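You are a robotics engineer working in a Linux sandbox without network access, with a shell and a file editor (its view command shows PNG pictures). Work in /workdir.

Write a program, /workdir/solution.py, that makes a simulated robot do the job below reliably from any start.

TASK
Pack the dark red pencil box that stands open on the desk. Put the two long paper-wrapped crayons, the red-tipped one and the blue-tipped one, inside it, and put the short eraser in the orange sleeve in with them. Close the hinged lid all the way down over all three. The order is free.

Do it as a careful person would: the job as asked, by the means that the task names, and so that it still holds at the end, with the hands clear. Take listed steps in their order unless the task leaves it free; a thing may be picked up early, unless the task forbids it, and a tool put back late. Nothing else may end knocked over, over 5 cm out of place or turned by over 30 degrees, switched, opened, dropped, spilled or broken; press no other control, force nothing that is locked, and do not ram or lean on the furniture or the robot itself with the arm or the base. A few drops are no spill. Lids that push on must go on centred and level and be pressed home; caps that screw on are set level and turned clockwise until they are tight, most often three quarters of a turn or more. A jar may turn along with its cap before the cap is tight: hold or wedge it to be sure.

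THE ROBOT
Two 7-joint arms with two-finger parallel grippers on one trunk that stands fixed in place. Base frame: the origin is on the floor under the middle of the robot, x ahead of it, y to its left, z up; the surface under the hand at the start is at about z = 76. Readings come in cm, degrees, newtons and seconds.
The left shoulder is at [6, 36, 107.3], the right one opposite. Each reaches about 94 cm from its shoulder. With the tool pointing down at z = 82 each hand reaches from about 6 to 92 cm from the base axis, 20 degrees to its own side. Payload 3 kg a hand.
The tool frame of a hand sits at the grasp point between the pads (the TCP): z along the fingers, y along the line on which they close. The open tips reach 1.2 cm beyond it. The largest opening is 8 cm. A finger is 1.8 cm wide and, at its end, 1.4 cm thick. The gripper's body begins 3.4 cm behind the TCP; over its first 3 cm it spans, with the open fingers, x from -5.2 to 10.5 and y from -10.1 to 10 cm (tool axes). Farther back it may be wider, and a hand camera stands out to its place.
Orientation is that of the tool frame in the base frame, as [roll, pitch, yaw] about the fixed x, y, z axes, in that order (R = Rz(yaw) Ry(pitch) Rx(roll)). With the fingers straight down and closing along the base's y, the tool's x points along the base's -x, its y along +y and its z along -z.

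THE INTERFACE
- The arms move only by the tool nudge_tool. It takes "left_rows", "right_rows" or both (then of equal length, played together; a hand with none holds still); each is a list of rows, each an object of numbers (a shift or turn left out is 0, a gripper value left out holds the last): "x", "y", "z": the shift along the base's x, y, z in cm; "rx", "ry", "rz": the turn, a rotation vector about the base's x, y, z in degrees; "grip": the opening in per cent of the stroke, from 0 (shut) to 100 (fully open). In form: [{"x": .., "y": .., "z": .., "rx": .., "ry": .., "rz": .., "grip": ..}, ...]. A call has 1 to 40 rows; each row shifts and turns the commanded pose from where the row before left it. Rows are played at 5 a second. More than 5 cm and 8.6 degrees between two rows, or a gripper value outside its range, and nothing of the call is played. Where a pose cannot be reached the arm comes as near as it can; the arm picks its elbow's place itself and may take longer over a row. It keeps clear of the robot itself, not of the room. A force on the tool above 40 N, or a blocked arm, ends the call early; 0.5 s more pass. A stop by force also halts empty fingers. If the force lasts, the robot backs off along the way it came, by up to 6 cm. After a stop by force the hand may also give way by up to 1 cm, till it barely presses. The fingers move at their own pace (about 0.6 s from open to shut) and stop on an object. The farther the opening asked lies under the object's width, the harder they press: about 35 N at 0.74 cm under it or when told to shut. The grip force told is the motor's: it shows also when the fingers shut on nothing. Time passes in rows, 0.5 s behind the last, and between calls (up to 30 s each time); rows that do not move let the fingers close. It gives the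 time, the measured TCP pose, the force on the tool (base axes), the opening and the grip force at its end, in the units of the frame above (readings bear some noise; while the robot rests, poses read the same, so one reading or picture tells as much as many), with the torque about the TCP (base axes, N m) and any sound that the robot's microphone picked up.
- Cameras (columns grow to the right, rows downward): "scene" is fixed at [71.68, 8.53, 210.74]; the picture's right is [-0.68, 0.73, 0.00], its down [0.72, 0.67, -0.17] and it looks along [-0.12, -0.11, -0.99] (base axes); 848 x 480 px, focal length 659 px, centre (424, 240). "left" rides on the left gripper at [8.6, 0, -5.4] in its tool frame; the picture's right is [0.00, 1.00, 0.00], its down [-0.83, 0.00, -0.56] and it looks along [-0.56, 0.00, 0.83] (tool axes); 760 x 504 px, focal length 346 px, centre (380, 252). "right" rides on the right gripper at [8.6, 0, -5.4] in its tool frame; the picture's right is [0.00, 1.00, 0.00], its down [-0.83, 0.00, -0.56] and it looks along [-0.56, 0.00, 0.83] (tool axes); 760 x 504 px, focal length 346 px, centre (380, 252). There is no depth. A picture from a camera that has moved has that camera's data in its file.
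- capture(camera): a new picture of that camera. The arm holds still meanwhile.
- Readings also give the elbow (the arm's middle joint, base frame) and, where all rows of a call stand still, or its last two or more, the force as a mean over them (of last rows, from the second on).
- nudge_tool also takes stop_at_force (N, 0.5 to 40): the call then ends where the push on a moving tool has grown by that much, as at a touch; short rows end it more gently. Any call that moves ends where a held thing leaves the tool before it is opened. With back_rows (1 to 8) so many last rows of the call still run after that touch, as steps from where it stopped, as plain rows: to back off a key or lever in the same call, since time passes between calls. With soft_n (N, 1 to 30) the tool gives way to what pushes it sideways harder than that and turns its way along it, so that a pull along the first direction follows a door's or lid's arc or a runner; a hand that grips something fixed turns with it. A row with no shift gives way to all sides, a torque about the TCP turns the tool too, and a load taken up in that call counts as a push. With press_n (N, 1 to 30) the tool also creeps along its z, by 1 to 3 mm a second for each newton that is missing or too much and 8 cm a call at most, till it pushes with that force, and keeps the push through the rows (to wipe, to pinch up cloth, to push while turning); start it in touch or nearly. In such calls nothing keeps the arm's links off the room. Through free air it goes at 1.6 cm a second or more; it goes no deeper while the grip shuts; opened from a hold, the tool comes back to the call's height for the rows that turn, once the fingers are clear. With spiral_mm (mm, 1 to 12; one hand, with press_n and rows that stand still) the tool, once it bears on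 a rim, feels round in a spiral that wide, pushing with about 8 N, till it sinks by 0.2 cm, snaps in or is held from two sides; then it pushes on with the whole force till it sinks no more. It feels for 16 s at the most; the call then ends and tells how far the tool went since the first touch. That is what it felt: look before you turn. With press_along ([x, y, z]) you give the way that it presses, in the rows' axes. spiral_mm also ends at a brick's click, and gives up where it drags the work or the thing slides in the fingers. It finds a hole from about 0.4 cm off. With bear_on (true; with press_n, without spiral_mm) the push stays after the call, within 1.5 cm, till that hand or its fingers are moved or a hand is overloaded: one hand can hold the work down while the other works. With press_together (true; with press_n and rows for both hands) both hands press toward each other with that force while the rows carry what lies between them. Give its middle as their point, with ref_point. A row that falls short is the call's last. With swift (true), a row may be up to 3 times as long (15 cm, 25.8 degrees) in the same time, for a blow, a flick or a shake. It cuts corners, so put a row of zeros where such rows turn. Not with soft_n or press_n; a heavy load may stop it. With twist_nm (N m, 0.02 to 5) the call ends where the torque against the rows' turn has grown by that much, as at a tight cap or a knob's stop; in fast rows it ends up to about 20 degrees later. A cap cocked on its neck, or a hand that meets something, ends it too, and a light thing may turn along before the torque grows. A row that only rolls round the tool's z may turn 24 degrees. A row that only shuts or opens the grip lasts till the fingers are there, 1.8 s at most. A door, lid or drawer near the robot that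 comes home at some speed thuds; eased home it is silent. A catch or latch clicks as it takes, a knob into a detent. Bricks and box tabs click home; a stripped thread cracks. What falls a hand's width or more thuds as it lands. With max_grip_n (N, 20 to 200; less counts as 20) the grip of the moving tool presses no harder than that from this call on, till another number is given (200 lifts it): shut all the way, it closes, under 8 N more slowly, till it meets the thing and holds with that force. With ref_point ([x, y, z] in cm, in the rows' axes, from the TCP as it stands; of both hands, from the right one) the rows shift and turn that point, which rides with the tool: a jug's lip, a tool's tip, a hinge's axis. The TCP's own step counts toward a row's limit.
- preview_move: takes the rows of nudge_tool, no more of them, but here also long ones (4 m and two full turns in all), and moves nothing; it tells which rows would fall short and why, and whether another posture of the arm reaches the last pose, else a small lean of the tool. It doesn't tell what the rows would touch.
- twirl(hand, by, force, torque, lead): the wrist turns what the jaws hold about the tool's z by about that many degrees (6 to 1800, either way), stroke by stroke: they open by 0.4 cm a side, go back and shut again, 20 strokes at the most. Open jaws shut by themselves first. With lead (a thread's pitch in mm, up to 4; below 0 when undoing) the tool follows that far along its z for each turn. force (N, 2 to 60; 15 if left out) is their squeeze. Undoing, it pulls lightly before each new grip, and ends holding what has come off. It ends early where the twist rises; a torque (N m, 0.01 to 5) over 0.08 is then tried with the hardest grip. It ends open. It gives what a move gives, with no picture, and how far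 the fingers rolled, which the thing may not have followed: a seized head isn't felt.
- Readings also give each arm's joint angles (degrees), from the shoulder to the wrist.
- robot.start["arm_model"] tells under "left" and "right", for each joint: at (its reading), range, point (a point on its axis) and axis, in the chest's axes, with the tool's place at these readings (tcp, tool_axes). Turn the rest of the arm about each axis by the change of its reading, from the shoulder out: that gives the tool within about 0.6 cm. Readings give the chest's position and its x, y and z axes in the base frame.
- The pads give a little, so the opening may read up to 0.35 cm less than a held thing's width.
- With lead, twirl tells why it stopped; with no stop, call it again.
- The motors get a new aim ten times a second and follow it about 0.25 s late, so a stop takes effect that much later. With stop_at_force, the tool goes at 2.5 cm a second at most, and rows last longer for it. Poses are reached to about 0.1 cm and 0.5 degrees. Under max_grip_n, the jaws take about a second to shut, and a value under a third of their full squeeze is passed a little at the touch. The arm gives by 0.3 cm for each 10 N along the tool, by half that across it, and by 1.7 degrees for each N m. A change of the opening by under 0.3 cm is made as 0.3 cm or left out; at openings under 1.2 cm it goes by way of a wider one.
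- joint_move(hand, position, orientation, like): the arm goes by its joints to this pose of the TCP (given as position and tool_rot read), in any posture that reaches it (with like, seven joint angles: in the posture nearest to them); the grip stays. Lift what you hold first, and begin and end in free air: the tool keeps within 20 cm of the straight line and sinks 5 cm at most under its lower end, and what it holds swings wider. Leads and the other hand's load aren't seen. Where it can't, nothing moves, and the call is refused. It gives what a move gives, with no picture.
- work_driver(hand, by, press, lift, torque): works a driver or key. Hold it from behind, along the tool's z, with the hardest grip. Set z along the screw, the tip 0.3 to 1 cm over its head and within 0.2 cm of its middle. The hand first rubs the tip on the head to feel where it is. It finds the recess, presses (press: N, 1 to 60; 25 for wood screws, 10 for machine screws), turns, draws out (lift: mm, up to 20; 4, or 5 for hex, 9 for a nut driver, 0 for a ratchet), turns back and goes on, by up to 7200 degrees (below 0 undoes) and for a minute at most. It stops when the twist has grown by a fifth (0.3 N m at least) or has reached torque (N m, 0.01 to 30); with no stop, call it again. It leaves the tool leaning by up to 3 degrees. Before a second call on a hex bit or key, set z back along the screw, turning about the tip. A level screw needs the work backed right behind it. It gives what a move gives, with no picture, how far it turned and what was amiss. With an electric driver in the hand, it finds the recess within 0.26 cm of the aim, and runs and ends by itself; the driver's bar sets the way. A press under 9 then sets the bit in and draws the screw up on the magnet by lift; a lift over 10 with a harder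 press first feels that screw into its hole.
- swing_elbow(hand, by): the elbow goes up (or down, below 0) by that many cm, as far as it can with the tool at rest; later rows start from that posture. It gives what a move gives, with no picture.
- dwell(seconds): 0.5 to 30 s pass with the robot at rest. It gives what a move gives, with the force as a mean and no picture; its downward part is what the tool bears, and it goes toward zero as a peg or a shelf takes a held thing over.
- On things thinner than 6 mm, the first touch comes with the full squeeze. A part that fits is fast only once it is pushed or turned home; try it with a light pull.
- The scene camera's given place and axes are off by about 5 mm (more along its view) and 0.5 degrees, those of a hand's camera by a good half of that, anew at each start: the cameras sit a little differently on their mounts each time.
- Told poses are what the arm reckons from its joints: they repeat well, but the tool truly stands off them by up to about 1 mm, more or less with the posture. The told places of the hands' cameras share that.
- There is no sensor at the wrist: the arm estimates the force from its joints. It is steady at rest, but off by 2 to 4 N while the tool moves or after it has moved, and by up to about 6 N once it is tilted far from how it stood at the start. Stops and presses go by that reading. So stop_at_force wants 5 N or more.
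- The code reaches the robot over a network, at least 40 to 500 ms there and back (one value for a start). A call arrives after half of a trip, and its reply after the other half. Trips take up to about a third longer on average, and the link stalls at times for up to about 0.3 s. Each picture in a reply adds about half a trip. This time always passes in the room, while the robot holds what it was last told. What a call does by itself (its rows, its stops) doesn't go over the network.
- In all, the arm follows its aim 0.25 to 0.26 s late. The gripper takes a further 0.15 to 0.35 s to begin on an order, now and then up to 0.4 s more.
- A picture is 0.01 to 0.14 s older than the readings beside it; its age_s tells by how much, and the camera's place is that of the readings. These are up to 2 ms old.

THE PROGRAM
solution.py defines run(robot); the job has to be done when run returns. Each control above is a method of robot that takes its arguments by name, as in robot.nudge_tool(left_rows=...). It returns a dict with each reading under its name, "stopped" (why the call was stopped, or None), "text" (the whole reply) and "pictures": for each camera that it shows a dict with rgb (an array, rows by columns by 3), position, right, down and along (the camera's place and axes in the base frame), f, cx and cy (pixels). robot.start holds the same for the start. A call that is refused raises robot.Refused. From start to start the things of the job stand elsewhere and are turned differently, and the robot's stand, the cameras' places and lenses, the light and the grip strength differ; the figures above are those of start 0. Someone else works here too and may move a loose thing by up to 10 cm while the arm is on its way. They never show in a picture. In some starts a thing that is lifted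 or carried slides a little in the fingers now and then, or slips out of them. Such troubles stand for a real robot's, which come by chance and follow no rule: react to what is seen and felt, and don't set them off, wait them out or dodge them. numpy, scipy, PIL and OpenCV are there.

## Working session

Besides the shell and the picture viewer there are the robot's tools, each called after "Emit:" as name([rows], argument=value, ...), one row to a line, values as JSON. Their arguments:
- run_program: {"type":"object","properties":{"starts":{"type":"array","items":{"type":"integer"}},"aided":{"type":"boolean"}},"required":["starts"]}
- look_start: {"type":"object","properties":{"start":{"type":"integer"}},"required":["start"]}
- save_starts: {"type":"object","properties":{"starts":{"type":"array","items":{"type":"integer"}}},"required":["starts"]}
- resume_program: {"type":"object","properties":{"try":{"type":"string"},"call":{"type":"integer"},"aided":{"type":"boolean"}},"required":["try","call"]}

Start 0 reads:
time: 0.0
left_position: [53.89, 15.2, 114.47]
left_tool_rot: [-180.0, 0.0, 179.9]
left_contact_force: [0.0, 0.0, 0.0]
left_wrist_torque: [0.0, 0.0, 0.0]
left_finger_gap: 8.0
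left_gripper_force: 0.0
left_joint angles: [17.8, -6.9, 5.4, 115.6, 0.7, 71.3, 22.9]
left_elbow: [9.91, 33.9, 139.7]
right_position: [47.46, -28.47, 107.71]
right_tool_rot: [-180.0, 0.1, -180.0]
right_contact_force: [0.0, 0.0, 0.0]
right_wrist_torque: [0.0, 0.0, 0.0]
right_finger_gap: 8.0
right_gripper_force: 0.1
right_joint angles: [5.0, -22.3, 4.9, 141.0, 2.1, 61.2, 8.6]
right_elbow: [1.62, -35.7, 139.7]
chest position: [0.0, 0.01, 107.29]
chest axes: [[1.0, 0.0, 0.0], [0.0, 1.0, 0.0], [0.0, 0.0, 1.0]]
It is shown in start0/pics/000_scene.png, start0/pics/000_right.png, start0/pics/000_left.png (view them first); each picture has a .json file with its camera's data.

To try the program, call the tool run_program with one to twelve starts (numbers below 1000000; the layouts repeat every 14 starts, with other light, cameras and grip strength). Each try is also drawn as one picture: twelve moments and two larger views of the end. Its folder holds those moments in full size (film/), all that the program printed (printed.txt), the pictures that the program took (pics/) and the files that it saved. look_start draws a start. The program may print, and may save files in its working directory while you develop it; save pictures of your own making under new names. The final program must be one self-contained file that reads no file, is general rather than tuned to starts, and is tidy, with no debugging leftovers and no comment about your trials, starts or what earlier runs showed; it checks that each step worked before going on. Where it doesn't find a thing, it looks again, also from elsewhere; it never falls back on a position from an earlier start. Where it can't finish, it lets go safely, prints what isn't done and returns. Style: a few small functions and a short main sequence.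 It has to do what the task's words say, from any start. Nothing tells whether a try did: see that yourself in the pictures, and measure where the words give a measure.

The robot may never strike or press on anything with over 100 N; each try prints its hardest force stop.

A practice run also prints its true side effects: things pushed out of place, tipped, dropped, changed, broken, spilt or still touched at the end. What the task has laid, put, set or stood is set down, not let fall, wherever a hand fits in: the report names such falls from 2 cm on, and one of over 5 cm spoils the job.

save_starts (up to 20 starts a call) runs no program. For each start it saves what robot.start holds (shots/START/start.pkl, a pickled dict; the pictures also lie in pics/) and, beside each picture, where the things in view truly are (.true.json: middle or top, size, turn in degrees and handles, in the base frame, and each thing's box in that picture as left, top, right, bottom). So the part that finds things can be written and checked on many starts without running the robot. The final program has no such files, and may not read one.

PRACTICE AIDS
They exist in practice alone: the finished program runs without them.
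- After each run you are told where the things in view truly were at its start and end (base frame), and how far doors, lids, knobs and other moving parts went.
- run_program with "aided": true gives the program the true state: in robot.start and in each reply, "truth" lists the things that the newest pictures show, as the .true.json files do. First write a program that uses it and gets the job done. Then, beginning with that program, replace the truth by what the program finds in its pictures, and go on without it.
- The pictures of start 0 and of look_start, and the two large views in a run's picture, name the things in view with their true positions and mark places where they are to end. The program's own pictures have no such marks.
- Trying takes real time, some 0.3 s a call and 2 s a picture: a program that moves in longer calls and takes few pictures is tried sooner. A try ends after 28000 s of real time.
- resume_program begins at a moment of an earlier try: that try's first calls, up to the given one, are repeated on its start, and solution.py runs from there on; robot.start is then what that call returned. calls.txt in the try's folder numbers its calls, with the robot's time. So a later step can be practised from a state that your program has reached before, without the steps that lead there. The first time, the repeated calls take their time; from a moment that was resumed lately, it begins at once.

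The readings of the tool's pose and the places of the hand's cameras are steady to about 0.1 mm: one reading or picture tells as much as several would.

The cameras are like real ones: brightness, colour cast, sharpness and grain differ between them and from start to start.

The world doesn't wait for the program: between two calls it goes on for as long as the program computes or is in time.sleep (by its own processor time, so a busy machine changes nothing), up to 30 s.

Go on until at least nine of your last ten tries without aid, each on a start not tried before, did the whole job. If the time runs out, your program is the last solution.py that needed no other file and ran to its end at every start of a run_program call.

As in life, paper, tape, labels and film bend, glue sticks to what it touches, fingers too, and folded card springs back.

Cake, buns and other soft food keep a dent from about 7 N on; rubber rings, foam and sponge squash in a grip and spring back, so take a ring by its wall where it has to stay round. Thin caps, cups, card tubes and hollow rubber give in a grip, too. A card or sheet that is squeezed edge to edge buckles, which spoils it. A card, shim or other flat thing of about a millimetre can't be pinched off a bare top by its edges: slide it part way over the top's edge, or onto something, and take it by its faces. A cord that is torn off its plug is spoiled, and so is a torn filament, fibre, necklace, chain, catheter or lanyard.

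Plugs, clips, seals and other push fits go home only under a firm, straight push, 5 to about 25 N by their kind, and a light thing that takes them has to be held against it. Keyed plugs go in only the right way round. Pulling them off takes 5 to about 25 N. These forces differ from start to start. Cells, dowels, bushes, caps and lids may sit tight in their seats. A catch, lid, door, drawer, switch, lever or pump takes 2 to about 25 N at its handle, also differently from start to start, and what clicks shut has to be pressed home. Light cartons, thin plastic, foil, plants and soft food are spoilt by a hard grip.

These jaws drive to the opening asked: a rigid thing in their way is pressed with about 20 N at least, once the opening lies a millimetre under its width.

```bash
cd /workdir; ls -laR . | head -50; cat start0/pics/*.json; nproc; free -g; python3 -c "import cv2, scipy, numpy; print(cv2.__version__, scipy.__version__, numpy.__version__)"; python3 --version
```

```text
.:
total 16
drwxr-xr-x  4 agent agent 4096 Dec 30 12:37 .
drwxr-xr-x 22 root  root  4096 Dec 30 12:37 ..
drwxr-xr-x  2 agent agent 4096 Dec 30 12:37 pics
drwxr-xr-x  3 agent agent 4096 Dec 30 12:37 start0

./pics:
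total 8
drwxr-xr-x 2 agent agent 4096 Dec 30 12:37 .
drwxr-xr-x 4 agent agent 4096 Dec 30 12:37 ..

./start0:
total 12
drwxr-xr-x 3 agent agent 4096 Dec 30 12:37 .
drwxr-xr-x 4 agent agent 4096 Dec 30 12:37 ..
drwxr-xr-x 2 agent agent 4096 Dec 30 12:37 pics

./start0/pics:
total 1624
drwxr-xr-x 2 agent agent   4096 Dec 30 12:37 .
drwxr-xr-x 3 agent agent   4096 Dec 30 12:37 ..
-rw-r--r-- 1 agent agent    191 Jan  1  1970 000_left.json
-rw-r--r-- 1 agent agent 578374 Jan  1  1970 000_left.png
-rw-r--r-- 1 agent agent    196 Jan  1  1970 000_right.json
-rw-r--r-- 1 agent agent 478640 Jan  1  1970 000_right.png
-rw-r--r-- 1 agent agent    193 Jan  1  1970 000_scene.json
-rw-r--r-- 1 agent agent 577950 Jan  1  1970 000_scene.png
{"position": [45.24, 15.29, 119.91], "right": [0.0004, 1.0, -0.0007], "down": [0.8267, 0.0, 0.5626], "along": [0.5626, -0.0007, -0.8267], "f": 346.3, "cx": 380.0, "cy": 252.0, "age_s": 0.021}{"position": [38.89, -28.47, 113.15], "right": [-0.0001, 1.0, -0.0005], "down": [0.8256, 0.0003, 0.5642], "along": [0.5642, -0.0003, -0.8256], "f": 346.3, "cx": 380.0, "cy": 252.0, "age_s": 0.036}{"position": [71.68, 8.53, 210.74], "right": [-0.6832, 0.7302, 0.0], "down": [0.7201, 0.6738, -0.1654], "along": [-0.1208, -0.113, -0.9862], "f": 659.4, "cx": 424.0, "cy": 240.0, "age_s": 0.04}2
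               total        used        free      shared  buff/cache   available
Mem:               3           0           3           0           0           3
Swap:              0           0           0
4.12.0 1.16.1 2.3.5
Python 3.13.15
```

View /workdir/start0/pics/000_scene.png

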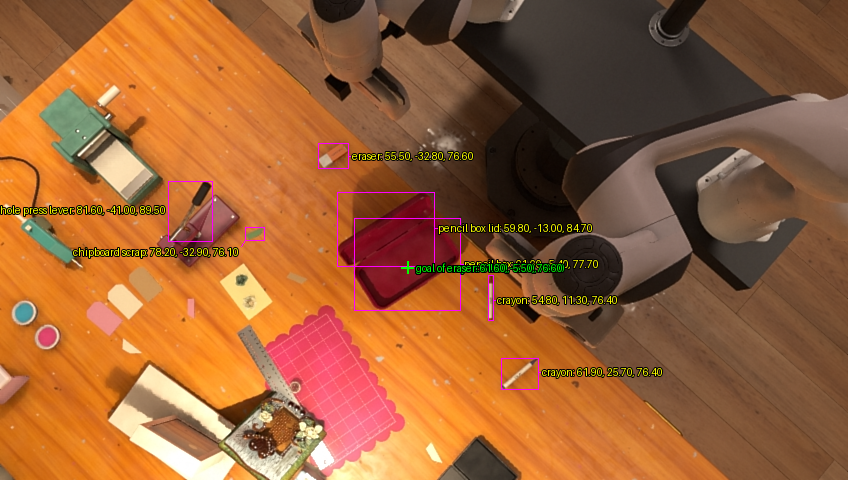

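View /workdir/start0/pics/000_right.png

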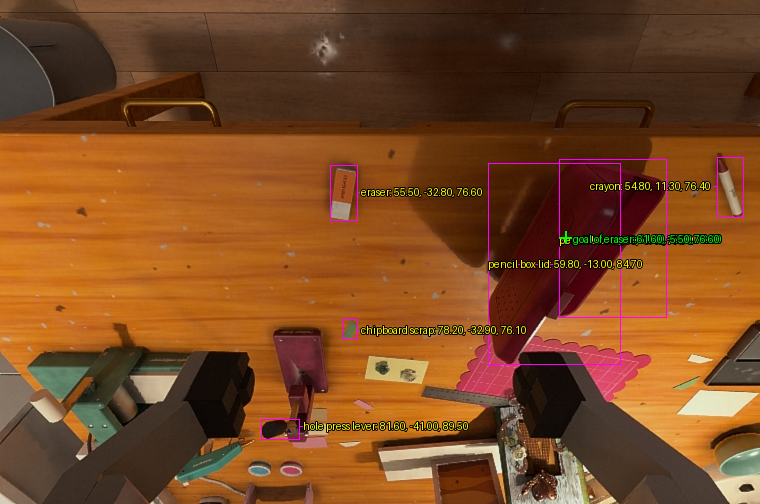

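View /workdir/start0/pics/000_left.png

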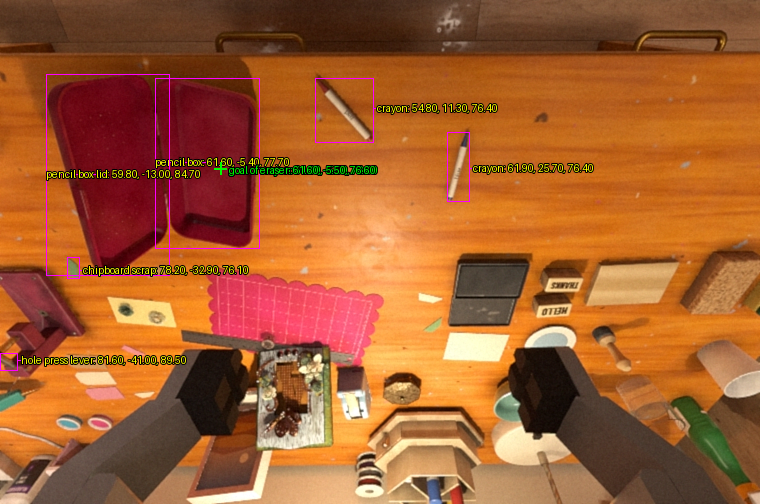

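Emit:
save_starts(starts=[0,1,2,3,4,5,6,7,8,9,10,11,12,13,14,15,16,17,18,19])

```text
shots/0: start.pkl, pics/000_scene.true.json, pics/000_right.true.json, pics/000_left.true.json
shots/1: start.pkl, pics/000_scene.true.json, pics/000_right.true.json, pics/000_left.true.json
shots/2: start.pkl, pics/000_scene.true.json, pics/000_right.true.json, pics/000_left.true.json
shots/3: start.pkl, pics/000_scene.true.json, pics/000_right.true.json, pics/000_left.true.json
shots/4: start.pkl, pics/000_scene.true.json, pics/000_right.true.json, pics/000_left.true.json
shots/5: start.pkl, pics/000_scene.true.json, pics/000_right.true.json, pics/000_left.true.json
shots/6: start.pkl, pics/000_scene.true.json, pics/000_right.true.json, pics/000_left.true.json
shots/7: start.pkl, pics/000_scene.true.json, pics/000_right.true.json, pics/000_left.true.json
shots/8: start.pkl, pics/000_scene.true.json, pics/000_right.true.json, pics/000_left.true.json
shots/9: start.pkl, pics/000_scene.true.json, pics/000_right.true.json, pics/000_left.true.json
shots/10: start.pkl, pics/000_scene.true.json, pics/000_right.true.json, pics/000_left.true.json
shots/11: start.pkl, pics/000_scene.true.json, pics/000_right.true.json, pics/000_left.true.json
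shots/12: start.pkl, pics/000_scene.true.json, pics/000_right.true.json, pics/000_left.true.json
shots/13: start.pkl, pics/000_scene.true.json, pics/000_right.true.json, pics/000_left.true.json
shots/14: start.pkl, pics/000_scene.true.json, pics/000_right.true.json, pics/000_left.true.json
shots/15: start.pkl, pics/000_scene.true.json, pics/000_right.true.json, pics/000_left.true.json
shots/16: start.pkl, pics/000_scene.true.json, pics/000_right.true.json, pics/000_left.true.json
shots/17: start.pkl, pics/000_scene.true.json, pics/000_right.true.json, pics/000_left.true.json
shots/18: start.pkl, pics/000_scene.true.json, pics/000_right.true.json, pics/000_left.true.json
shots/19: start.pkl, pics/000_scene.true.json, pics/000_right.true.json, pics/000_left.true.json
```

```bash
cd /workdir; ls; ls shots/0 shots/0/pics; cat shots/0/pics/000_scene.true.json; echo; python3 -c "
import pickle
s=pickle.load(open('shots/0/start.pkl','rb'))
for k,v in s.items():
    if k=='pictures':
        for c,p in v.items(): print(c,{a:(b if a!='rgb' else b.shape) for a,b in p.items()})
    else: print(k,repr(v))
"
```

```text
pics
shots
start0
shots/0:
pics
start.pkl

shots/0/pics:
000_left.json
000_left.png
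000_left.true.json
000_right.json
000_right.png
000_right.true.json
000_scene.json
000_scene.png
000_scene.true.json
{"time_s": 0.0, "things": [{"name": "crayon", "centre": [54.8, 11.3, 76.4], "size": [9.2, 0.8, 0.8], "yaw": -139.0, "tilt": 0, "foot_top_z": [76.0, 76.8], "box": [488, 275, 493, 320]}, {"name": "pencil box", "centre": [61.6, -5.4, 77.7], "size": [20.3, 10.8, 3.4], "yaw": 166.0, "tilt": 0, "foot_top_z": [76.0, 79.4], "box": [354, 218, 460, 310]}, {"name": "crayon", "centre": [61.9, 25.7, 76.4], "size": [9.2, 0.8, 0.8], "yaw": 172.0, "tilt": 0, "foot_top_z": [76.0, 76.8], "box": [501, 358, 538, 389]}, {"name": "eraser", "centre": [55.5, -32.8, 76.6], "size": [6.2, 2.2, 1.2], "yaw": -11.0, "tilt": 0, "foot_top_z": [76.0, 77.2], "box": [318, 143, 348, 168]}, {"name": "pencil box lid", "centre": [59.8, -13.0, 84.7], "handles": [[59.8, -12.8, 90.4]], "moves": "turns", "axis": [0.97, -0.24, 0.0], "pivot": [60.3, -10.8, 79.4], "now": 100.0, "shut_open": [0.0, 100.0], "box": [337, 192, 434, 266]}, {"name": "hole press lever", "centre": [81.6, -41.0, 89.5], "handles": [[78.9, -41.0, 91.8]], "moves": "turns", "axis": [0.0, -1.0, 0.0], "pivot": [90.7, -41.0, 85.4], "now": -0.0, "shut_open": [0.0, 30.0], "box": [168, 181, 212, 241]}, {"name": "chipboard scrap", "centre": [78.2, -32.9, 76.1], "size": [4.2, 1.5, 0.2], "yaw": -20.0, "tilt": 0, "foot_top_z": [76.0, 76.2], "box": [245, 227, 264, 240]}]}
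stopped None
text 'time: 0.0\nleft_position: [53.89, 15.2, 114.47]\nleft_tool_rot: [-180.0, 0.0, 179.9]\nleft_contact_force: [0.0, 0.0, 0.0]\nleft_wrist_torque: [0.0, 0.0, 0.0]\nleft_finger_gap: 8.0\nleft_gripper_force: 0.0\nleft_joint angles: [17.8, -6.9, 5.4, 115.6, 0.7, 71.3, 22.9]\nleft_elbow: [9.91, 33.9, 139.7]\nright_position: [47.46, -28.47, 107.71]\nright_tool_rot: [-180.0, 0.1, -180.0]\nright_contact_force: [0.0, 0.0, 0.0]\nright_wrist_torque: [0.0, 0.0, 0.0]\nright_finger_gap: 8.0\nright_gripper_force: 0.1\nright_joint angles: [5.0, -22.3, 4.9, 141.0, 2.1, 61.2, 8.6]\nright_elbow: [1.62, -35.7, 139.7]\nchest position: [0.0, 0.01, 107.29]\nchest axes: [[1.0, 0.0, 0.0], [0.0, 1.0, 0.0], [0.0, 0.0, 1.0]]'
time 0.0
left_position [53.89, 15.2, 114.47]
left_tool_rot [-180.0, 0.0, 179.9]
left_contact_force [0.0, 0.0, 0.0]
left_wrist_torque [0.0, 0.0, 0.0]
left_finger_gap 8.0
left_gripper_force 0.0
left_joint angles [17.8, -6.9, 5.4, 115.6, 0.7, 71.3, 22.9]
left_elbow [9.91, 33.9, 139.7]
right_position [47.46, -28.47, 107.71]
right_tool_rot [-180.0, 0.1, -180.0]
right_contact_force [0.0, 0.0, 0.0]
right_wrist_torque [0.0, 0.0, 0.0]
right_finger_gap 8.0
right_gripper_force 0.1
right_joint angles [5.0, -22.3, 4.9, 141.0, 2.1, 61.2, 8.6]
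right_elbow [1.62, -35.7, 139.7]
chest position [0.0, 0.01, 107.29]
chest axes [[1.0, 0.0, 0.0], [0.0, 1.0, 0.0], [0.0, 0.0, 1.0]]
scene {'position': array([ 71.68,   8.53, 210.74]), 'right': array([-0.6832,  0.7302,  0.    ]), 'down': array([ 0.7201,  0.6738, -0.1654]), 'along': array([-0.1208, -0.113 , -0.9862]), 'f': 659.4, 'cx': 424.0, 'cy': 240.0, 'age_s': 0.04, 'rgb': (480, 848, 3)}
right {'position': array([ 38.89, -28.47, 113.15]), 'right': array([-1.e-04,  1.e+00, -5.e-04]), 'down': array([8.256e-01, 3.000e-04, 5.642e-01]), 'along': array([ 5.642e-01, -3.000e-04, -8.256e-01]), 'f': 346.3, 'cx': 380.0, 'cy': 252.0, 'age_s': 0.036, 'rgb': (504, 760, 3)}
left {'position': array([ 45.24,  15.29, 119.91]), 'right': array([ 4.e-04,  1.e+00, -7.e-04]), 'down': array([0.8267, 0.    , 0.5626]), 'along': array([ 5.626e-01, -7.000e-04, -8.267e-01]), 'f': 346.3, 'cx': 380.0, 'cy': 252.0, 'age_s': 0.021, 'rgb': (504, 760, 3)}
arm_model {'left': {'at': [17.76, -6.95, 5.43, 115.6, 0.72, 71.32, 22.86], 'range': [[-164.0, 164.0], [-99.0, 99.0], [-164.0, 164.0], [6.0, 174.0], [-164.0, 164.0], [-33.0, 179.0], [-209.0, 119.0]], 'point': [[6.0, 36.0, 0.0], [6.0, 36.0, 0.0], [2.36, 37.17, 31.37], [9.89, 33.94, 32.36], [45.79, 18.65, 27.87], [45.79, 18.65, 27.87], [53.89, 15.22, 17.17]], 'axis': [[0.0, 0.0, -1.0], [0.305, 0.9524, 0.0], [0.1152, -0.0369, -0.9927], [0.393, 0.9195, 0.0114], [-0.8725, 0.369, 0.3204], [0.3894, 0.9211, -0.0004], [0.0003, 0.0004, 1.0]], 'slides': [False, False, False, False, False, False, False], 'tcp': [53.89, 15.21, 7.17], 'tool_axes': [[-1.0, 0.0009, 0.0003], [0.0009, 1.0, -0.0004], [-0.0003, -0.0004, -1.0]]}, 'right': {'at': [5.04, -22.3, 4.9, 140.99, 2.11, 61.18, 8.57], 'range': [[-164.0, 164.0], [-99.0, 99.0], [-164.0, 164.0], [6.0, 174.0], [-164.0, 164.0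], [-33.0, 179.0], [-209.0, 119.0]], 'point': [[6.0, -36.0, 0.0], [6.0, -36.0, 0.0], [-5.94, -37.05, 29.24], [1.57, -35.68, 32.36], [38.74, -29.79, 21.12], [38.74, -29.79, 21.12], [47.46, -28.48, 10.43]], 'axis': [[0.0, 0.0, 1.0], [-0.0878, 0.9961, 0.0], [-0.378, -0.0333, 0.9252], [-0.1662, 0.9856, -0.0324], [0.867, 0.1304, -0.481], [-0.1488, 0.9889, -0.0002], [0.0013, 0.0, -1.0]], 'slides': [False, False, False, False, False, False, False], 'tcp': [47.47, -28.47, 0.43], 'tool_axes': [[-1.0, 0.0003, -0.0013], [0.0003, 1.0, 0.0], [0.0013, 0.0, -1.0]]}}
```

```bash
cd /workdir; python3 -c "
import pickle,json,numpy as np,cv2
ims=[]
for i in range(20):
    s=pickle.load(open(f'shots/{i}/start.pkl','rb'))
    print('START',i,s['left_position'],s['left_tool_rot'],s['right_position'],s['right_tool_rot'],s['chest position'], 'scene',s['pictures']['scene']['position'],s['pictures']['scene']['f'],s['pictures']['left']['f'],s['pictures']['right']['f'])
    seen={}
    for c in ['scene','left','right']:
        for t in json.load(open(f'shots/{i}/pics/000_{c}.true.json'))['things']:
            k=(t['name'],tuple(t['centre']))
            seen.setdefault(k,[t,[]])[1].append(c[0])
    for k,(t,cs) in sorted(seen.items()):
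        t=dict(t); t.pop('box'); 
        print('   ',''.join(cs),' '.join(f'{v}' for a,v in t.items() if a not in('moves','tilt')))
    ims.append(s['pictures']['scene']['rgb'])
for k in range(0,20,6):
    g=ims[k:k+6]
    while len(g)<6: g.append(np.zeros_like(g[0]))
    im=np.vstack([np.hstack(g[j:j+2]) for j in range(0,6,2)])
    cv2.imwrite(f'pics/scenes{k}.png',im[...,::-1])
"
```

```text
START 0 [53.89, 15.2, 114.47] [-180.0, 0.0, 179.9] [47.46, -28.47, 107.71] [-180.0, 0.1, -180.0] [0.0, 0.01, 107.29] scene [ 71.68   8.53 210.74] 659.4 346.3 346.3
    slr chipboard scrap [78.2, -32.9, 76.1] [4.2, 1.5, 0.2] -20.0 [76.0, 76.2]
    slr crayon [54.8, 11.3, 76.4] [9.2, 0.8, 0.8] -139.0 [76.0, 76.8]
    slr crayon [61.9, 25.7, 76.4] [9.2, 0.8, 0.8] 172.0 [76.0, 76.8]
    slr eraser [55.5, -32.8, 76.6] [6.2, 2.2, 1.2] -11.0 [76.0, 77.2]
    slr hole press lever [81.6, -41.0, 89.5] [[78.9, -41.0, 91.8]] [0.0, -1.0, 0.0] [90.7, -41.0, 85.4] -0.0 [0.0, 30.0]
    slr pencil box [61.6, -5.4, 77.7] [20.3, 10.8, 3.4] 166.0 [76.0, 79.4]
    slr pencil box lid [59.8, -13.0, 84.7] [[59.8, -12.8, 90.4]] [0.97, -0.24, 0.0] [60.3, -10.8, 79.4] 100.0 [0.0, 100.0]
START 1 [48.98, 30.62, 114.3] [-179.9, 0.1, -179.9] [58.01, -16.17, 111.15] [180.0, 0.0, -180.0] [-0.01, -0.01, 107.31] scene [ 29.14 -13.19 173.  ] 460.6 346.3 346.3Traceback (most recent call last):
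  File "<string>", line 13, in <module>
    t=dict(t); t.pop('box');
               ~~~~~^^^^^^^
KeyError: 'box'
```

View /workdir/pics/scenes0.png

```text
The path /workdir/pics/scenes0.png does not exist. Please provide a valid path.
```

```bash
cd /workdir; python3 -c "
import pickle,json,numpy as np,cv2
ims=[]
for i in range(20):
    s=pickle.load(open(f'shots/{i}/start.pkl','rb'))
    print('START',i,s['left_position'],s['right_position'],s['chest position'][2], 'scene',s['pictures']['scene']['position'],s['pictures']['scene']['f'],s['pictures']['left']['f'],s['pictures']['right']['f'])
    seen={}
    for c in ['scene','left','right']:
        for t in json.load(open(f'shots/{i}/pics/000_{c}.true.json'))['things']:
            k=(t['name'],tuple(t['centre']))
            seen.setdefault(k,[t,[]])[1].append(c[0])
    for k,(t,cs) in sorted(seen.items()):
        t=dict(t); t.pop('box',0)
        if i>=14 and t['name'] not in ('pencil box',): continue
        if 'hole' in t['name']: continue
        print('   ',''.join(cs),' '.join(f'{v}' for a,v in t.items() if a not in('moves','tilt','foot_top_z','shut_open')))
    ims.append(s['pictures']['scene']['rgb'])
for k in range(0,20,6):
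    g=ims[k:k+6]
    while len(g)<6: g.append(np.zeros_like(g[0]))
    im=np.vstack([np.hstack(g[j:j+2]) for j in range(0,6,2)])
    cv2.imwrite(f'pics/scenes{k}.png',im[...,::-1])
"
```

```text
START 0 [53.89, 15.2, 114.47] [47.46, -28.47, 107.71] 107.29 scene [ 71.68   8.53 210.74] 659.4 346.3 346.3
    slr chipboard scrap [78.2, -32.9, 76.1] [4.2, 1.5, 0.2] -20.0
    slr crayon [54.8, 11.3, 76.4] [9.2, 0.8, 0.8] -139.0
    slr crayon [61.9, 25.7, 76.4] [9.2, 0.8, 0.8] 172.0
    slr eraser [55.5, -32.8, 76.6] [6.2, 2.2, 1.2] -11.0
    slr pencil box [61.6, -5.4, 77.7] [20.3, 10.8, 3.4] 166.0
    slr pencil box lid [59.8, -13.0, 84.7] [[59.8, -12.8, 90.4]] [0.97, -0.24, 0.0] [60.3, -10.8, 79.4] 100.0
START 1 [48.98, 30.62, 114.3] [58.01, -16.17, 111.15] 107.31 scene [ 29.14 -13.19 173.  ] 460.6 346.3 346.3
    slr chipboard scrap [68.2, -28.0, 76.1] [4.2, 1.5, 0.2] -20.0
    slr chipboard scrap [69.0, -15.1, 76.1] [4.2, 1.5, 0.2] -65.0
    slr crayon [47.6, 20.0, 76.4] [9.2, 0.8, 0.8] -178.0
    slr crayon [59.8, 29.5, 76.4] [9.2, 0.8, 0.8] 29.0
    slr eraser [43.2, -15.1, 76.6] [6.2, 2.2, 1.2] 85.0
    slr ink pad [74.0, 38.0, 76.8] [11.0, 14.4, 1.6] -90.0
    slr pencil box [50.0, -1.0, 77.7] [20.3, 10.8, 3.4] 7.0
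    slr pencil box lid [49.1, 6.7, 84.7] [[49.1, 6.6, 90.4]] [-0.99, -0.12, 0.0] [49.3, 4.6, 79.4] 100.0
    slr self-adhesive rose [77.0, -23.0, 76.6] [2.3, 2.3, 1.1] -16.0
    slr self-adhesive rose [79.0, -18.5, 76.6] [2.7, 2.7, 1.0] -53.0
    slr waxed backing card [78.0, -20.8, 76.0] [10.0, 6.0, 0.1] -98.0
START 2 [58.0, 18.79, 111.69] [50.34, -19.22, 110.69] 107.31 scene [ 61.75  19.23 214.7 ] 659.4 346.3 346.3
    slr crayon [51.8, 33.8, 76.4] [9.2, 0.8, 0.8] -108.0
    slr crayon [59.8, 8.4, 76.4] [9.2, 0.8, 0.8] 110.0
    slr eraser [57.8, -13.1, 76.6] [6.2, 2.2, 1.2] 157.0
    slr pencil box [69.6, -8.8, 77.7] [20.3, 10.8, 3.4] 83.0
    slr pencil box lid [61.9, -7.9, 84.7] [[62.0, -8.0, 90.4]] [-0.11, -0.99, 0.0] [64.0, -8.2, 79.4] 100.0
START 3 [54.16, 35.5, 105.24] [55.87, -21.26, 104.04] 107.31 scene [ 59.99  19.2  178.8 ] 430.7 346.3 346.3
    slr chipboard scrap [73.2, -33.0, 76.1] [4.2, 1.5, 0.2] -20.0
    slr chipboard scrap [74.0, -20.1, 76.1] [4.2, 1.5, 0.2] -65.0
    slr chipboard scrap [80.1, 23.9, 76.1] [4.4, 1.5, 0.2] -105.0
    slr crayon [64.8, 25.1, 76.4] [9.2, 0.8, 0.8] -47.0
    slr crayon [65.7, 36.7, 76.4] [9.2, 0.8, 0.8] -118.0
    slr eraser [57.3, -11.8, 76.6] [6.2, 2.2, 1.2] -81.0
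    slr ink pad [79.0, 33.0, 76.8] [11.0, 14.4, 1.6] -90.0
    slr pencil box [54.3, 1.2, 77.7] [20.3, 10.8, 3.4] 165.0
    slr pencil box lid [52.2, -6.3, 84.7] [[52.3, -6.2, 90.4]] [0.96, -0.27, 0.0] [52.8, -4.2, 79.4] 100.0
    slr rubber stamp [75.0, 44.0, 77.4] [5.4, 2.8, 2.9] -90.0
    slr rubber stamp [80.5, 44.0, 77.4] [5.4, 2.8, 2.9] -85.0
    slr self-adhesive rose [82.0, -28.0, 76.6] [2.3, 2.3, 1.1] -16.0
    slr self-adhesive rose [84.0, -23.5, 76.6] [2.7, 2.7, 1.0] -53.0
    slr waxed backing card [83.0, -25.8, 76.0] [10.0, 6.0, 0.1] -98.0
START 4 [47.63, 22.42, 110.49] [57.04, -17.72, 110.35] 107.3 scene [ 54.13 -12.96 186.68] 659.4 346.3 346.3
    slr chipboard scrap [73.2, -33.0, 76.1] [4.2, 1.5, 0.2] -20.0
    slr chipboard scrap [74.0, -20.1, 76.1] [4.2, 1.5, 0.2] -65.0
    slr crayon [49.8, 33.3, 76.4] [9.2, 0.8, 0.8] -73.0
    slr crayon [49.9, 5.6, 76.4] [9.2, 0.8, 0.8] -87.0
    slr eraser [62.6, -36.9, 76.6] [6.2, 2.2, 1.2] -138.0
    slr pencil box [60.4, 0.4, 77.7] [20.3, 10.8, 3.4] -105.0
    slr pencil box lid [67.9, -1.6, 84.7] [[67.8, -1.5, 90.4]] [0.25, 0.97, 0.0] [65.8, -1.0, 79.4] 100.0
    slr self-adhesive rose [82.0, -28.0, 76.6] [2.3, 2.3, 1.1] -16.0
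    slr self-adhesive rose [84.0, -23.5, 76.6] [2.7, 2.7, 1.0] -53.0
    slr waxed backing card [83.0, -25.8, 76.0] [10.0, 6.0, 0.1] -98.0
START 5 [60.43, 26.23, 104.16] [56.47, -18.33, 103.66] 107.29 scene [114.13  57.43 185.76] 659.4 346.3 346.3
    slr chipboard scrap [78.2, -38.0, 76.1] [4.2, 1.5, 0.2] -20.0
    slr chipboard scrap [79.0, -25.1, 76.1] [4.2, 1.5, 0.2] -65.0
    slr chipboard scrap [85.1, 18.9, 76.1] [4.4, 1.5, 0.2] -105.0
    slr chipboard scrap [91.6, 20.3, 76.1] [4.6, 1.6, 0.2] -40.0
    slr crayon [59.9, 21.7, 76.4] [9.2, 0.8, 0.8] -43.0
    slr crayon [68.4, 34.2, 76.4] [9.2, 0.8, 0.8] -78.0
    slr eraser [53.5, -27.6, 76.6] [6.2, 2.2, 1.2] 155.0
    slr ink pad [84.0, 28.0, 76.8] [11.0, 14.4, 1.6] -90.0
    slr middle desk drawer [68.1, -5.0, 65.3] [[47.6, -5.0, 67.2]] [-1.0, 0.0, 0.0] 0.0
    slr pencil box [57.2, -3.1, 77.7] [20.3, 10.8, 3.4] -40.0
    slr pencil box lid [62.2, 2.9, 84.7] [[62.1, 2.8, 90.4]] [-0.77, 0.64, 0.0] [60.8, 1.2, 79.4] 100.0
    slr rubber stamp [80.0, 39.0, 77.4] [5.4, 2.8, 2.9] -90.0
    slr rubber stamp [85.5, 39.0, 77.4] [5.4, 2.8, 2.9] -85.0
    slr self-adhesive rose [87.0, -33.0, 76.6] [2.3, 2.3, 1.1] -16.0
    slr wooden plaque [81.5, 51.0, 76.6] [12.0, 8.5, 1.2] -87.0
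START 6 [57.59, 36.86, 111.56] [63.33, -14.74, 104.6] 107.3 scene [ 54.06  14.74 180.78] 477.5 346.3 346.3
    slr chipboard scrap [73.2, -37.9, 76.1] [4.2, 1.5, 0.2] -20.0
    slr chipboard scrap [74.0, -25.1, 76.1] [4.2, 1.5, 0.2] -65.0
    slr crayon [51.9, 24.7, 76.4] [9.2, 0.8, 0.8] 39.0
    slr crayon [67.6, 34.2, 76.4] [9.2, 0.8, 0.8] 89.0
    slr eraser [45.5, -16.5, 76.6] [6.2, 2.2, 1.2] -102.0
    slr middle desk drawer [63.1, -5.0, 65.3] [[42.6, -5.0, 67.2]] [-1.0, 0.0, 0.0] 0.0
    slr pencil box [60.5, 1.0, 77.7] [20.3, 10.8, 3.4] -150.0
    slr pencil box lid [64.4, -5.8, 84.7] [[64.3, -5.6, 90.4]] [0.87, 0.5, 0.0] [63.3, -3.9, 79.4] 100.0
    slr pink craft mat [85.8, -5.0, 76.1] [29.2, 19.8, 0.2] -103.0
    slr rubber stamp [75.0, 39.0, 77.4] [5.4, 2.8, 2.9] -90.0
    slr self-adhesive rose [82.0, -33.0, 76.6] [2.3, 2.3, 1.1] -16.0
    slr self-adhesive rose [84.0, -28.5, 76.6] [2.7, 2.7, 1.0] -53.0
    slr sequin pot [89.3, -9.8, 76.9] [2.0, 2.0, 1.5] -90.0
    slr sequin pot lid [89.3, -9.8, 77.8] [2.2, 2.2, 0.2] -90.0
    slr waxed backing card [83.0, -30.7, 76.0] [10.0, 6.0, 0.1] -98.0
START 7 [53.76, 24.68, 111.48] [50.5, -20.9, 104.27] 107.31 scene [ 65.01 -17.54 181.54] 659.4 346.3 346.3
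    slr chipboard scrap [78.2, -32.9, 76.1] [4.2, 1.5, 0.2] -20.0
    slr chipboard scrap [79.0, -20.1, 76.1] [4.2, 1.5, 0.2] -65.0
    slr crayon [63.5, 32.7, 76.4] [9.2, 0.8, 0.8] 79.0
    slr crayon [67.5, 19.5, 76.4] [9.2, 0.8, 0.8] -66.0
    slr eraser [54.3, -34.8, 76.6] [6.2, 2.2, 1.2] 97.0
    slr pencil box [60.8, -4.3, 77.7] [20.3, 10.8, 3.4] -8.0
    slr pencil box lid [61.9, 3.4, 84.7] [[61.8, 3.3, 90.4]] [-0.99, 0.14, 0.0] [61.6, 1.2, 79.4] 100.0
START 8 [48.62, 28.0, 107.54] [66.48, -10.94, 110.31] 107.3 scene [ 71.38  -4.79 186.69] 659.4 346.3 346.3
    slr chipboard scrap [73.2, -27.9, 76.1] [4.2, 1.5, 0.2] -20.0
    slr chipboard scrap [74.0, -15.1, 76.1] [4.2, 1.5, 0.2] -65.0
    slr crayon [49.1, 23.8, 76.4] [9.2, 0.8, 0.8] 117.0
    slr crayon [54.4, 44.6, 76.4] [9.2, 0.8, 0.8] 56.0
    slr eraser [64.2, -33.4, 76.6] [6.2, 2.2, 1.2] -143.0
    slr ink pad [79.0, 38.0, 76.8] [11.0, 14.4, 1.6] -90.0
    slr pencil box [59.6, 6.8, 77.7] [20.3, 10.8, 3.4] 179.0
    slr pencil box lid [59.4, -1.0, 84.7] [[59.4, -0.8, 90.4]] [1.0, -0.02, 0.0] [59.5, 1.2, 79.4] 100.0
    slr pink craft mat [85.8, 5.0, 76.1] [29.2, 19.8, 0.2] -103.0
    slr self-adhesive rose [82.0, -23.0, 76.6] [2.3, 2.3, 1.1] -16.0
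    slr self-adhesive rose [84.0, -18.5, 76.6] [2.7, 2.7, 1.0] -53.0
    slr sequin pot lid [89.3, 0.2, 77.8] [2.2, 2.2, 0.2] -90.0
    slr waxed backing card [83.0, -20.7, 76.0] [10.0, 6.0, 0.1] -98.0
START 9 [65.5, 11.64, 108.48] [56.94, -31.15, 107.85] 107.32 scene [ 30.57  -2.21 174.88] 633.4 346.3 346.3
    slr chipboard scrap [78.2, -37.9, 76.1] [4.2, 1.5, 0.2] -20.0
    slr chipboard scrap [79.0, -25.1, 76.1] [4.2, 1.5, 0.2] -65.0
    slr chipboard scrap [85.1, 18.9, 76.1] [4.4, 1.5, 0.2] -105.0
    slr chipboard scrap [91.6, 20.3, 76.1] [4.6, 1.6, 0.2] -40.0
    slr crayon [56.4, 2.2, 76.4] [9.2, 0.8, 0.8] 18.0
    slr crayon [57.2, 18.5, 76.4] [9.2, 0.8, 0.8] -165.0
    slr eraser [59.4, -39.0, 76.6] [6.2, 2.2, 1.2] -71.0
    slr ink pad [84.0, 28.0, 76.8] [11.0, 14.4, 1.6] -90.0
    slr pencil box [61.4, -15.4, 77.7] [20.3, 10.8, 3.4] 168.0
    slr pencil box lid [59.8, -23.0, 84.7] [[59.9, -22.9, 90.4]] [0.98, -0.2, 0.0] [60.3, -20.9, 79.4] 100.0
    slr pink craft mat [90.8, -5.0, 76.1] [29.2, 19.8, 0.2] -103.0
    slr rubber stamp [80.0, 39.0, 77.4] [5.4, 2.8, 2.9] -90.0
    slr self-adhesive rose [87.0, -33.0, 76.6] [2.3, 2.3, 1.1] -16.0
START 10 [51.58, 38.32, 104.82] [51.79, -1.71, 105.87] 107.3 scene [ 18.72  11.46 175.84] 659.4 346.3 346.3
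    slr chipboard scrap [69.0, -20.1, 76.1] [4.2, 1.5, 0.2] -65.0
    slr chipboard scrap [75.1, 23.9, 76.1] [4.4, 1.5, 0.2] -105.0
    slr chipboard scrap [81.6, 25.3, 76.1] [4.6, 1.6, 0.2] -40.0
    slr crayon [45.7, 30.6, 76.4] [9.2, 0.8, 0.8] -165.0
    slr crayon [56.8, 34.8, 76.4] [9.2, 0.8, 0.8] 98.0
    slr eraser [43.2, -9.5, 76.6] [6.2, 2.2, 1.2] 58.0
    slr ink pad [74.0, 33.0, 76.8] [11.0, 14.4, 1.6] -90.0
    slr left desk drawer [58.2, 55.0, 65.3] [[37.6, 55.0, 67.2]] [-1.0, 0.0, 0.0] 0.0
    slr middle desk drawer [58.1, 0.0, 65.3] [[37.6, 0.0, 67.2]] [-1.0, 0.0, 0.0] 0.0
    slr pencil box [51.3, 13.7, 77.7] [20.3, 10.8, 3.4] 107.0
    slr pencil box lid [43.8, 11.5, 84.7] [[44.0, 11.5, 90.4]] [0.29, -0.96, 0.0] [45.9, 12.1, 79.4] 100.0
    slr pink craft mat [80.8, 0.0, 76.1] [29.2, 19.8, 0.2] -103.0
    slr rubber stamp [70.0, 44.0, 77.4] [5.4, 2.8, 2.9] -90.0
    slr rubber stamp [75.5, 44.0, 77.4] [5.4, 2.8, 2.9] -85.0
    slr sequin pot lid [84.3, -4.9, 77.8] [2.2, 2.2, 0.2] -90.0
    slr wooden plaque [71.5, 56.0, 76.6] [12.0, 8.5, 1.2] -87.0
START 11 [51.59, 24.07, 109.55] [47.89, -21.48, 110.27] 107.31 scene [ 48.49 -31.53 185.45] 421.1 346.3 346.3
    slr crayon [52.0, 30.1, 76.4] [9.2, 0.8, 0.8] 67.0
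    slr crayon [72.4, 32.3, 76.4] [9.2, 0.8, 0.8] 100.0
    slr eraser [69.3, -42.6, 76.6] [6.2, 2.2, 1.2] 127.0
    slr pencil box [59.9, -3.6, 77.7] [20.3, 10.8, 3.4] 11.0
    slr pencil box lid [58.5, 4.1, 84.7] [[58.5, 3.9, 90.4]] [-0.98, -0.18, 0.0] [58.9, 1.9, 79.4] 100.0
START 12 [65.51, 10.2, 113.09] [45.93, -34.03, 109.08] 107.3 scene [ 44.88 -39.81 219.2 ] 659.4 346.3 346.3
    slr chipboard scrap [73.2, -33.0, 76.1] [4.2, 1.5, 0.2] -20.0
    slr chipboard scrap [80.1, 23.9, 76.1] [4.4, 1.5, 0.2] -105.0
    slr crayon [47.2, 26.8, 76.4] [9.2, 0.8, 0.8] -106.0
    slr crayon [61.9, 15.2, 76.4] [9.2, 0.8, 0.8] -151.0
    slr eraser [65.5, -42.9, 76.6] [6.2, 2.2, 1.2] -101.0
    slr ink pad [79.0, 33.0, 76.8] [11.0, 14.4, 1.6] -90.0
    slr pencil box [62.4, -19.2, 77.7] [20.3, 10.8, 3.4] -88.0
    slr pencil box lid [70.2, -19.0, 84.7] [[70.0, -19.0, 90.4]] [-0.03, 1.0, 0.0] [68.0, -19.1, 79.4] 100.0
    slr pink craft mat [85.8, 0.0, 76.1] [29.2, 19.8, 0.2] -103.0
START 13 [58.77, 33.31, 110.89] [62.51, -15.43, 106.94] 107.32 scene [ 14.78   1.51 180.12] 659.4 346.3 346.3
    slr chipboard scrap [73.2, -28.0, 76.1] [4.2, 1.5, 0.2] -20.0
    slr chipboard scrap [74.0, -15.1, 76.1] [4.2, 1.5, 0.2] -65.0
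    slr chipboard scrap [80.1, 28.9, 76.1] [4.4, 1.5, 0.2] -105.0
    slr crayon [59.7, 39.8, 76.4] [9.2, 0.8, 0.8] -170.0
    slr crayon [62.7, 28.5, 76.4] [9.2, 0.8, 0.8] 56.0
    slr eraser [62.2, -25.9, 76.6] [6.2, 2.2, 1.2] 124.0
    slr ink pad [79.0, 38.0, 76.8] [11.0, 14.4, 1.6] -90.0
    slr pencil box [52.5, -4.3, 77.7] [20.3, 10.8, 3.4] -130.0
    slr pencil box lid [58.5, -9.3, 84.7] [[58.4, -9.2, 90.4]] [0.64, 0.77, 0.0] [56.8, -7.9, 79.4] 100.0
    slr rubber stamp [75.0, 49.0, 77.4] [5.4, 2.8, 2.9] -90.0
    slr self-adhesive rose [82.0, -23.0, 76.6] [2.3, 2.3, 1.1] -16.0
    slr self-adhesive rose [84.0, -18.5, 76.6] [2.7, 2.7, 1.0] -53.0
    slr waxed backing card [83.0, -20.8, 76.0] [10.0, 6.0, 0.1] -98.0
START 14 [56.08, 16.26, 104.54] [57.83, -30.72, 108.51] 107.29 scene [ 75.52  14.99 209.11] 659.4 346.3 346.3
    slr pencil box [61.6, -5.4, 77.7] [20.3, 10.8, 3.4] 166.0
START 15 [60.17, 24.78, 108.43] [59.69, -25.23, 112.38] 107.29 scene [ 29.53 -21.43 173.83] 498.6 346.3 346.3
    slr pencil box [50.0, -1.0, 77.7] [20.3, 10.8, 3.4] 7.0
START 16 [61.18, 18.45, 109.92] [62.7, -27.71, 108.59] 107.3 scene [ 34.     7.02 212.24] 659.4 346.3 346.3
    slr pencil box [69.6, -8.8, 77.7] [20.3, 10.8, 3.4] 83.0
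START 17 [49.0, 28.93, 107.98] [56.52, -18.27, 105.41] 107.3 scene [ 68.46  12.7  176.47] 659.4 346.3 346.3
    slr pencil box [54.3, 1.2, 77.7] [20.3, 10.8, 3.4] 165.0
START 18 [56.91, 19.47, 105.59] [62.89, -20.3, 108.31] 107.29 scene [ 31.36 -18.79 184.77] 659.4 346.3 346.3
    slr pencil box [60.4, 0.4, 77.7] [20.3, 10.8, 3.4] -105.0
START 19 [62.25, 25.06, 113.67] [54.75, -15.2, 105.61] 107.3 scene [ 67.85 -22.68 177.42] 579.7 346.3 346.3
    slr pencil box [57.2, -3.1, 77.7] [20.3, 10.8, 3.4] -40.0
```

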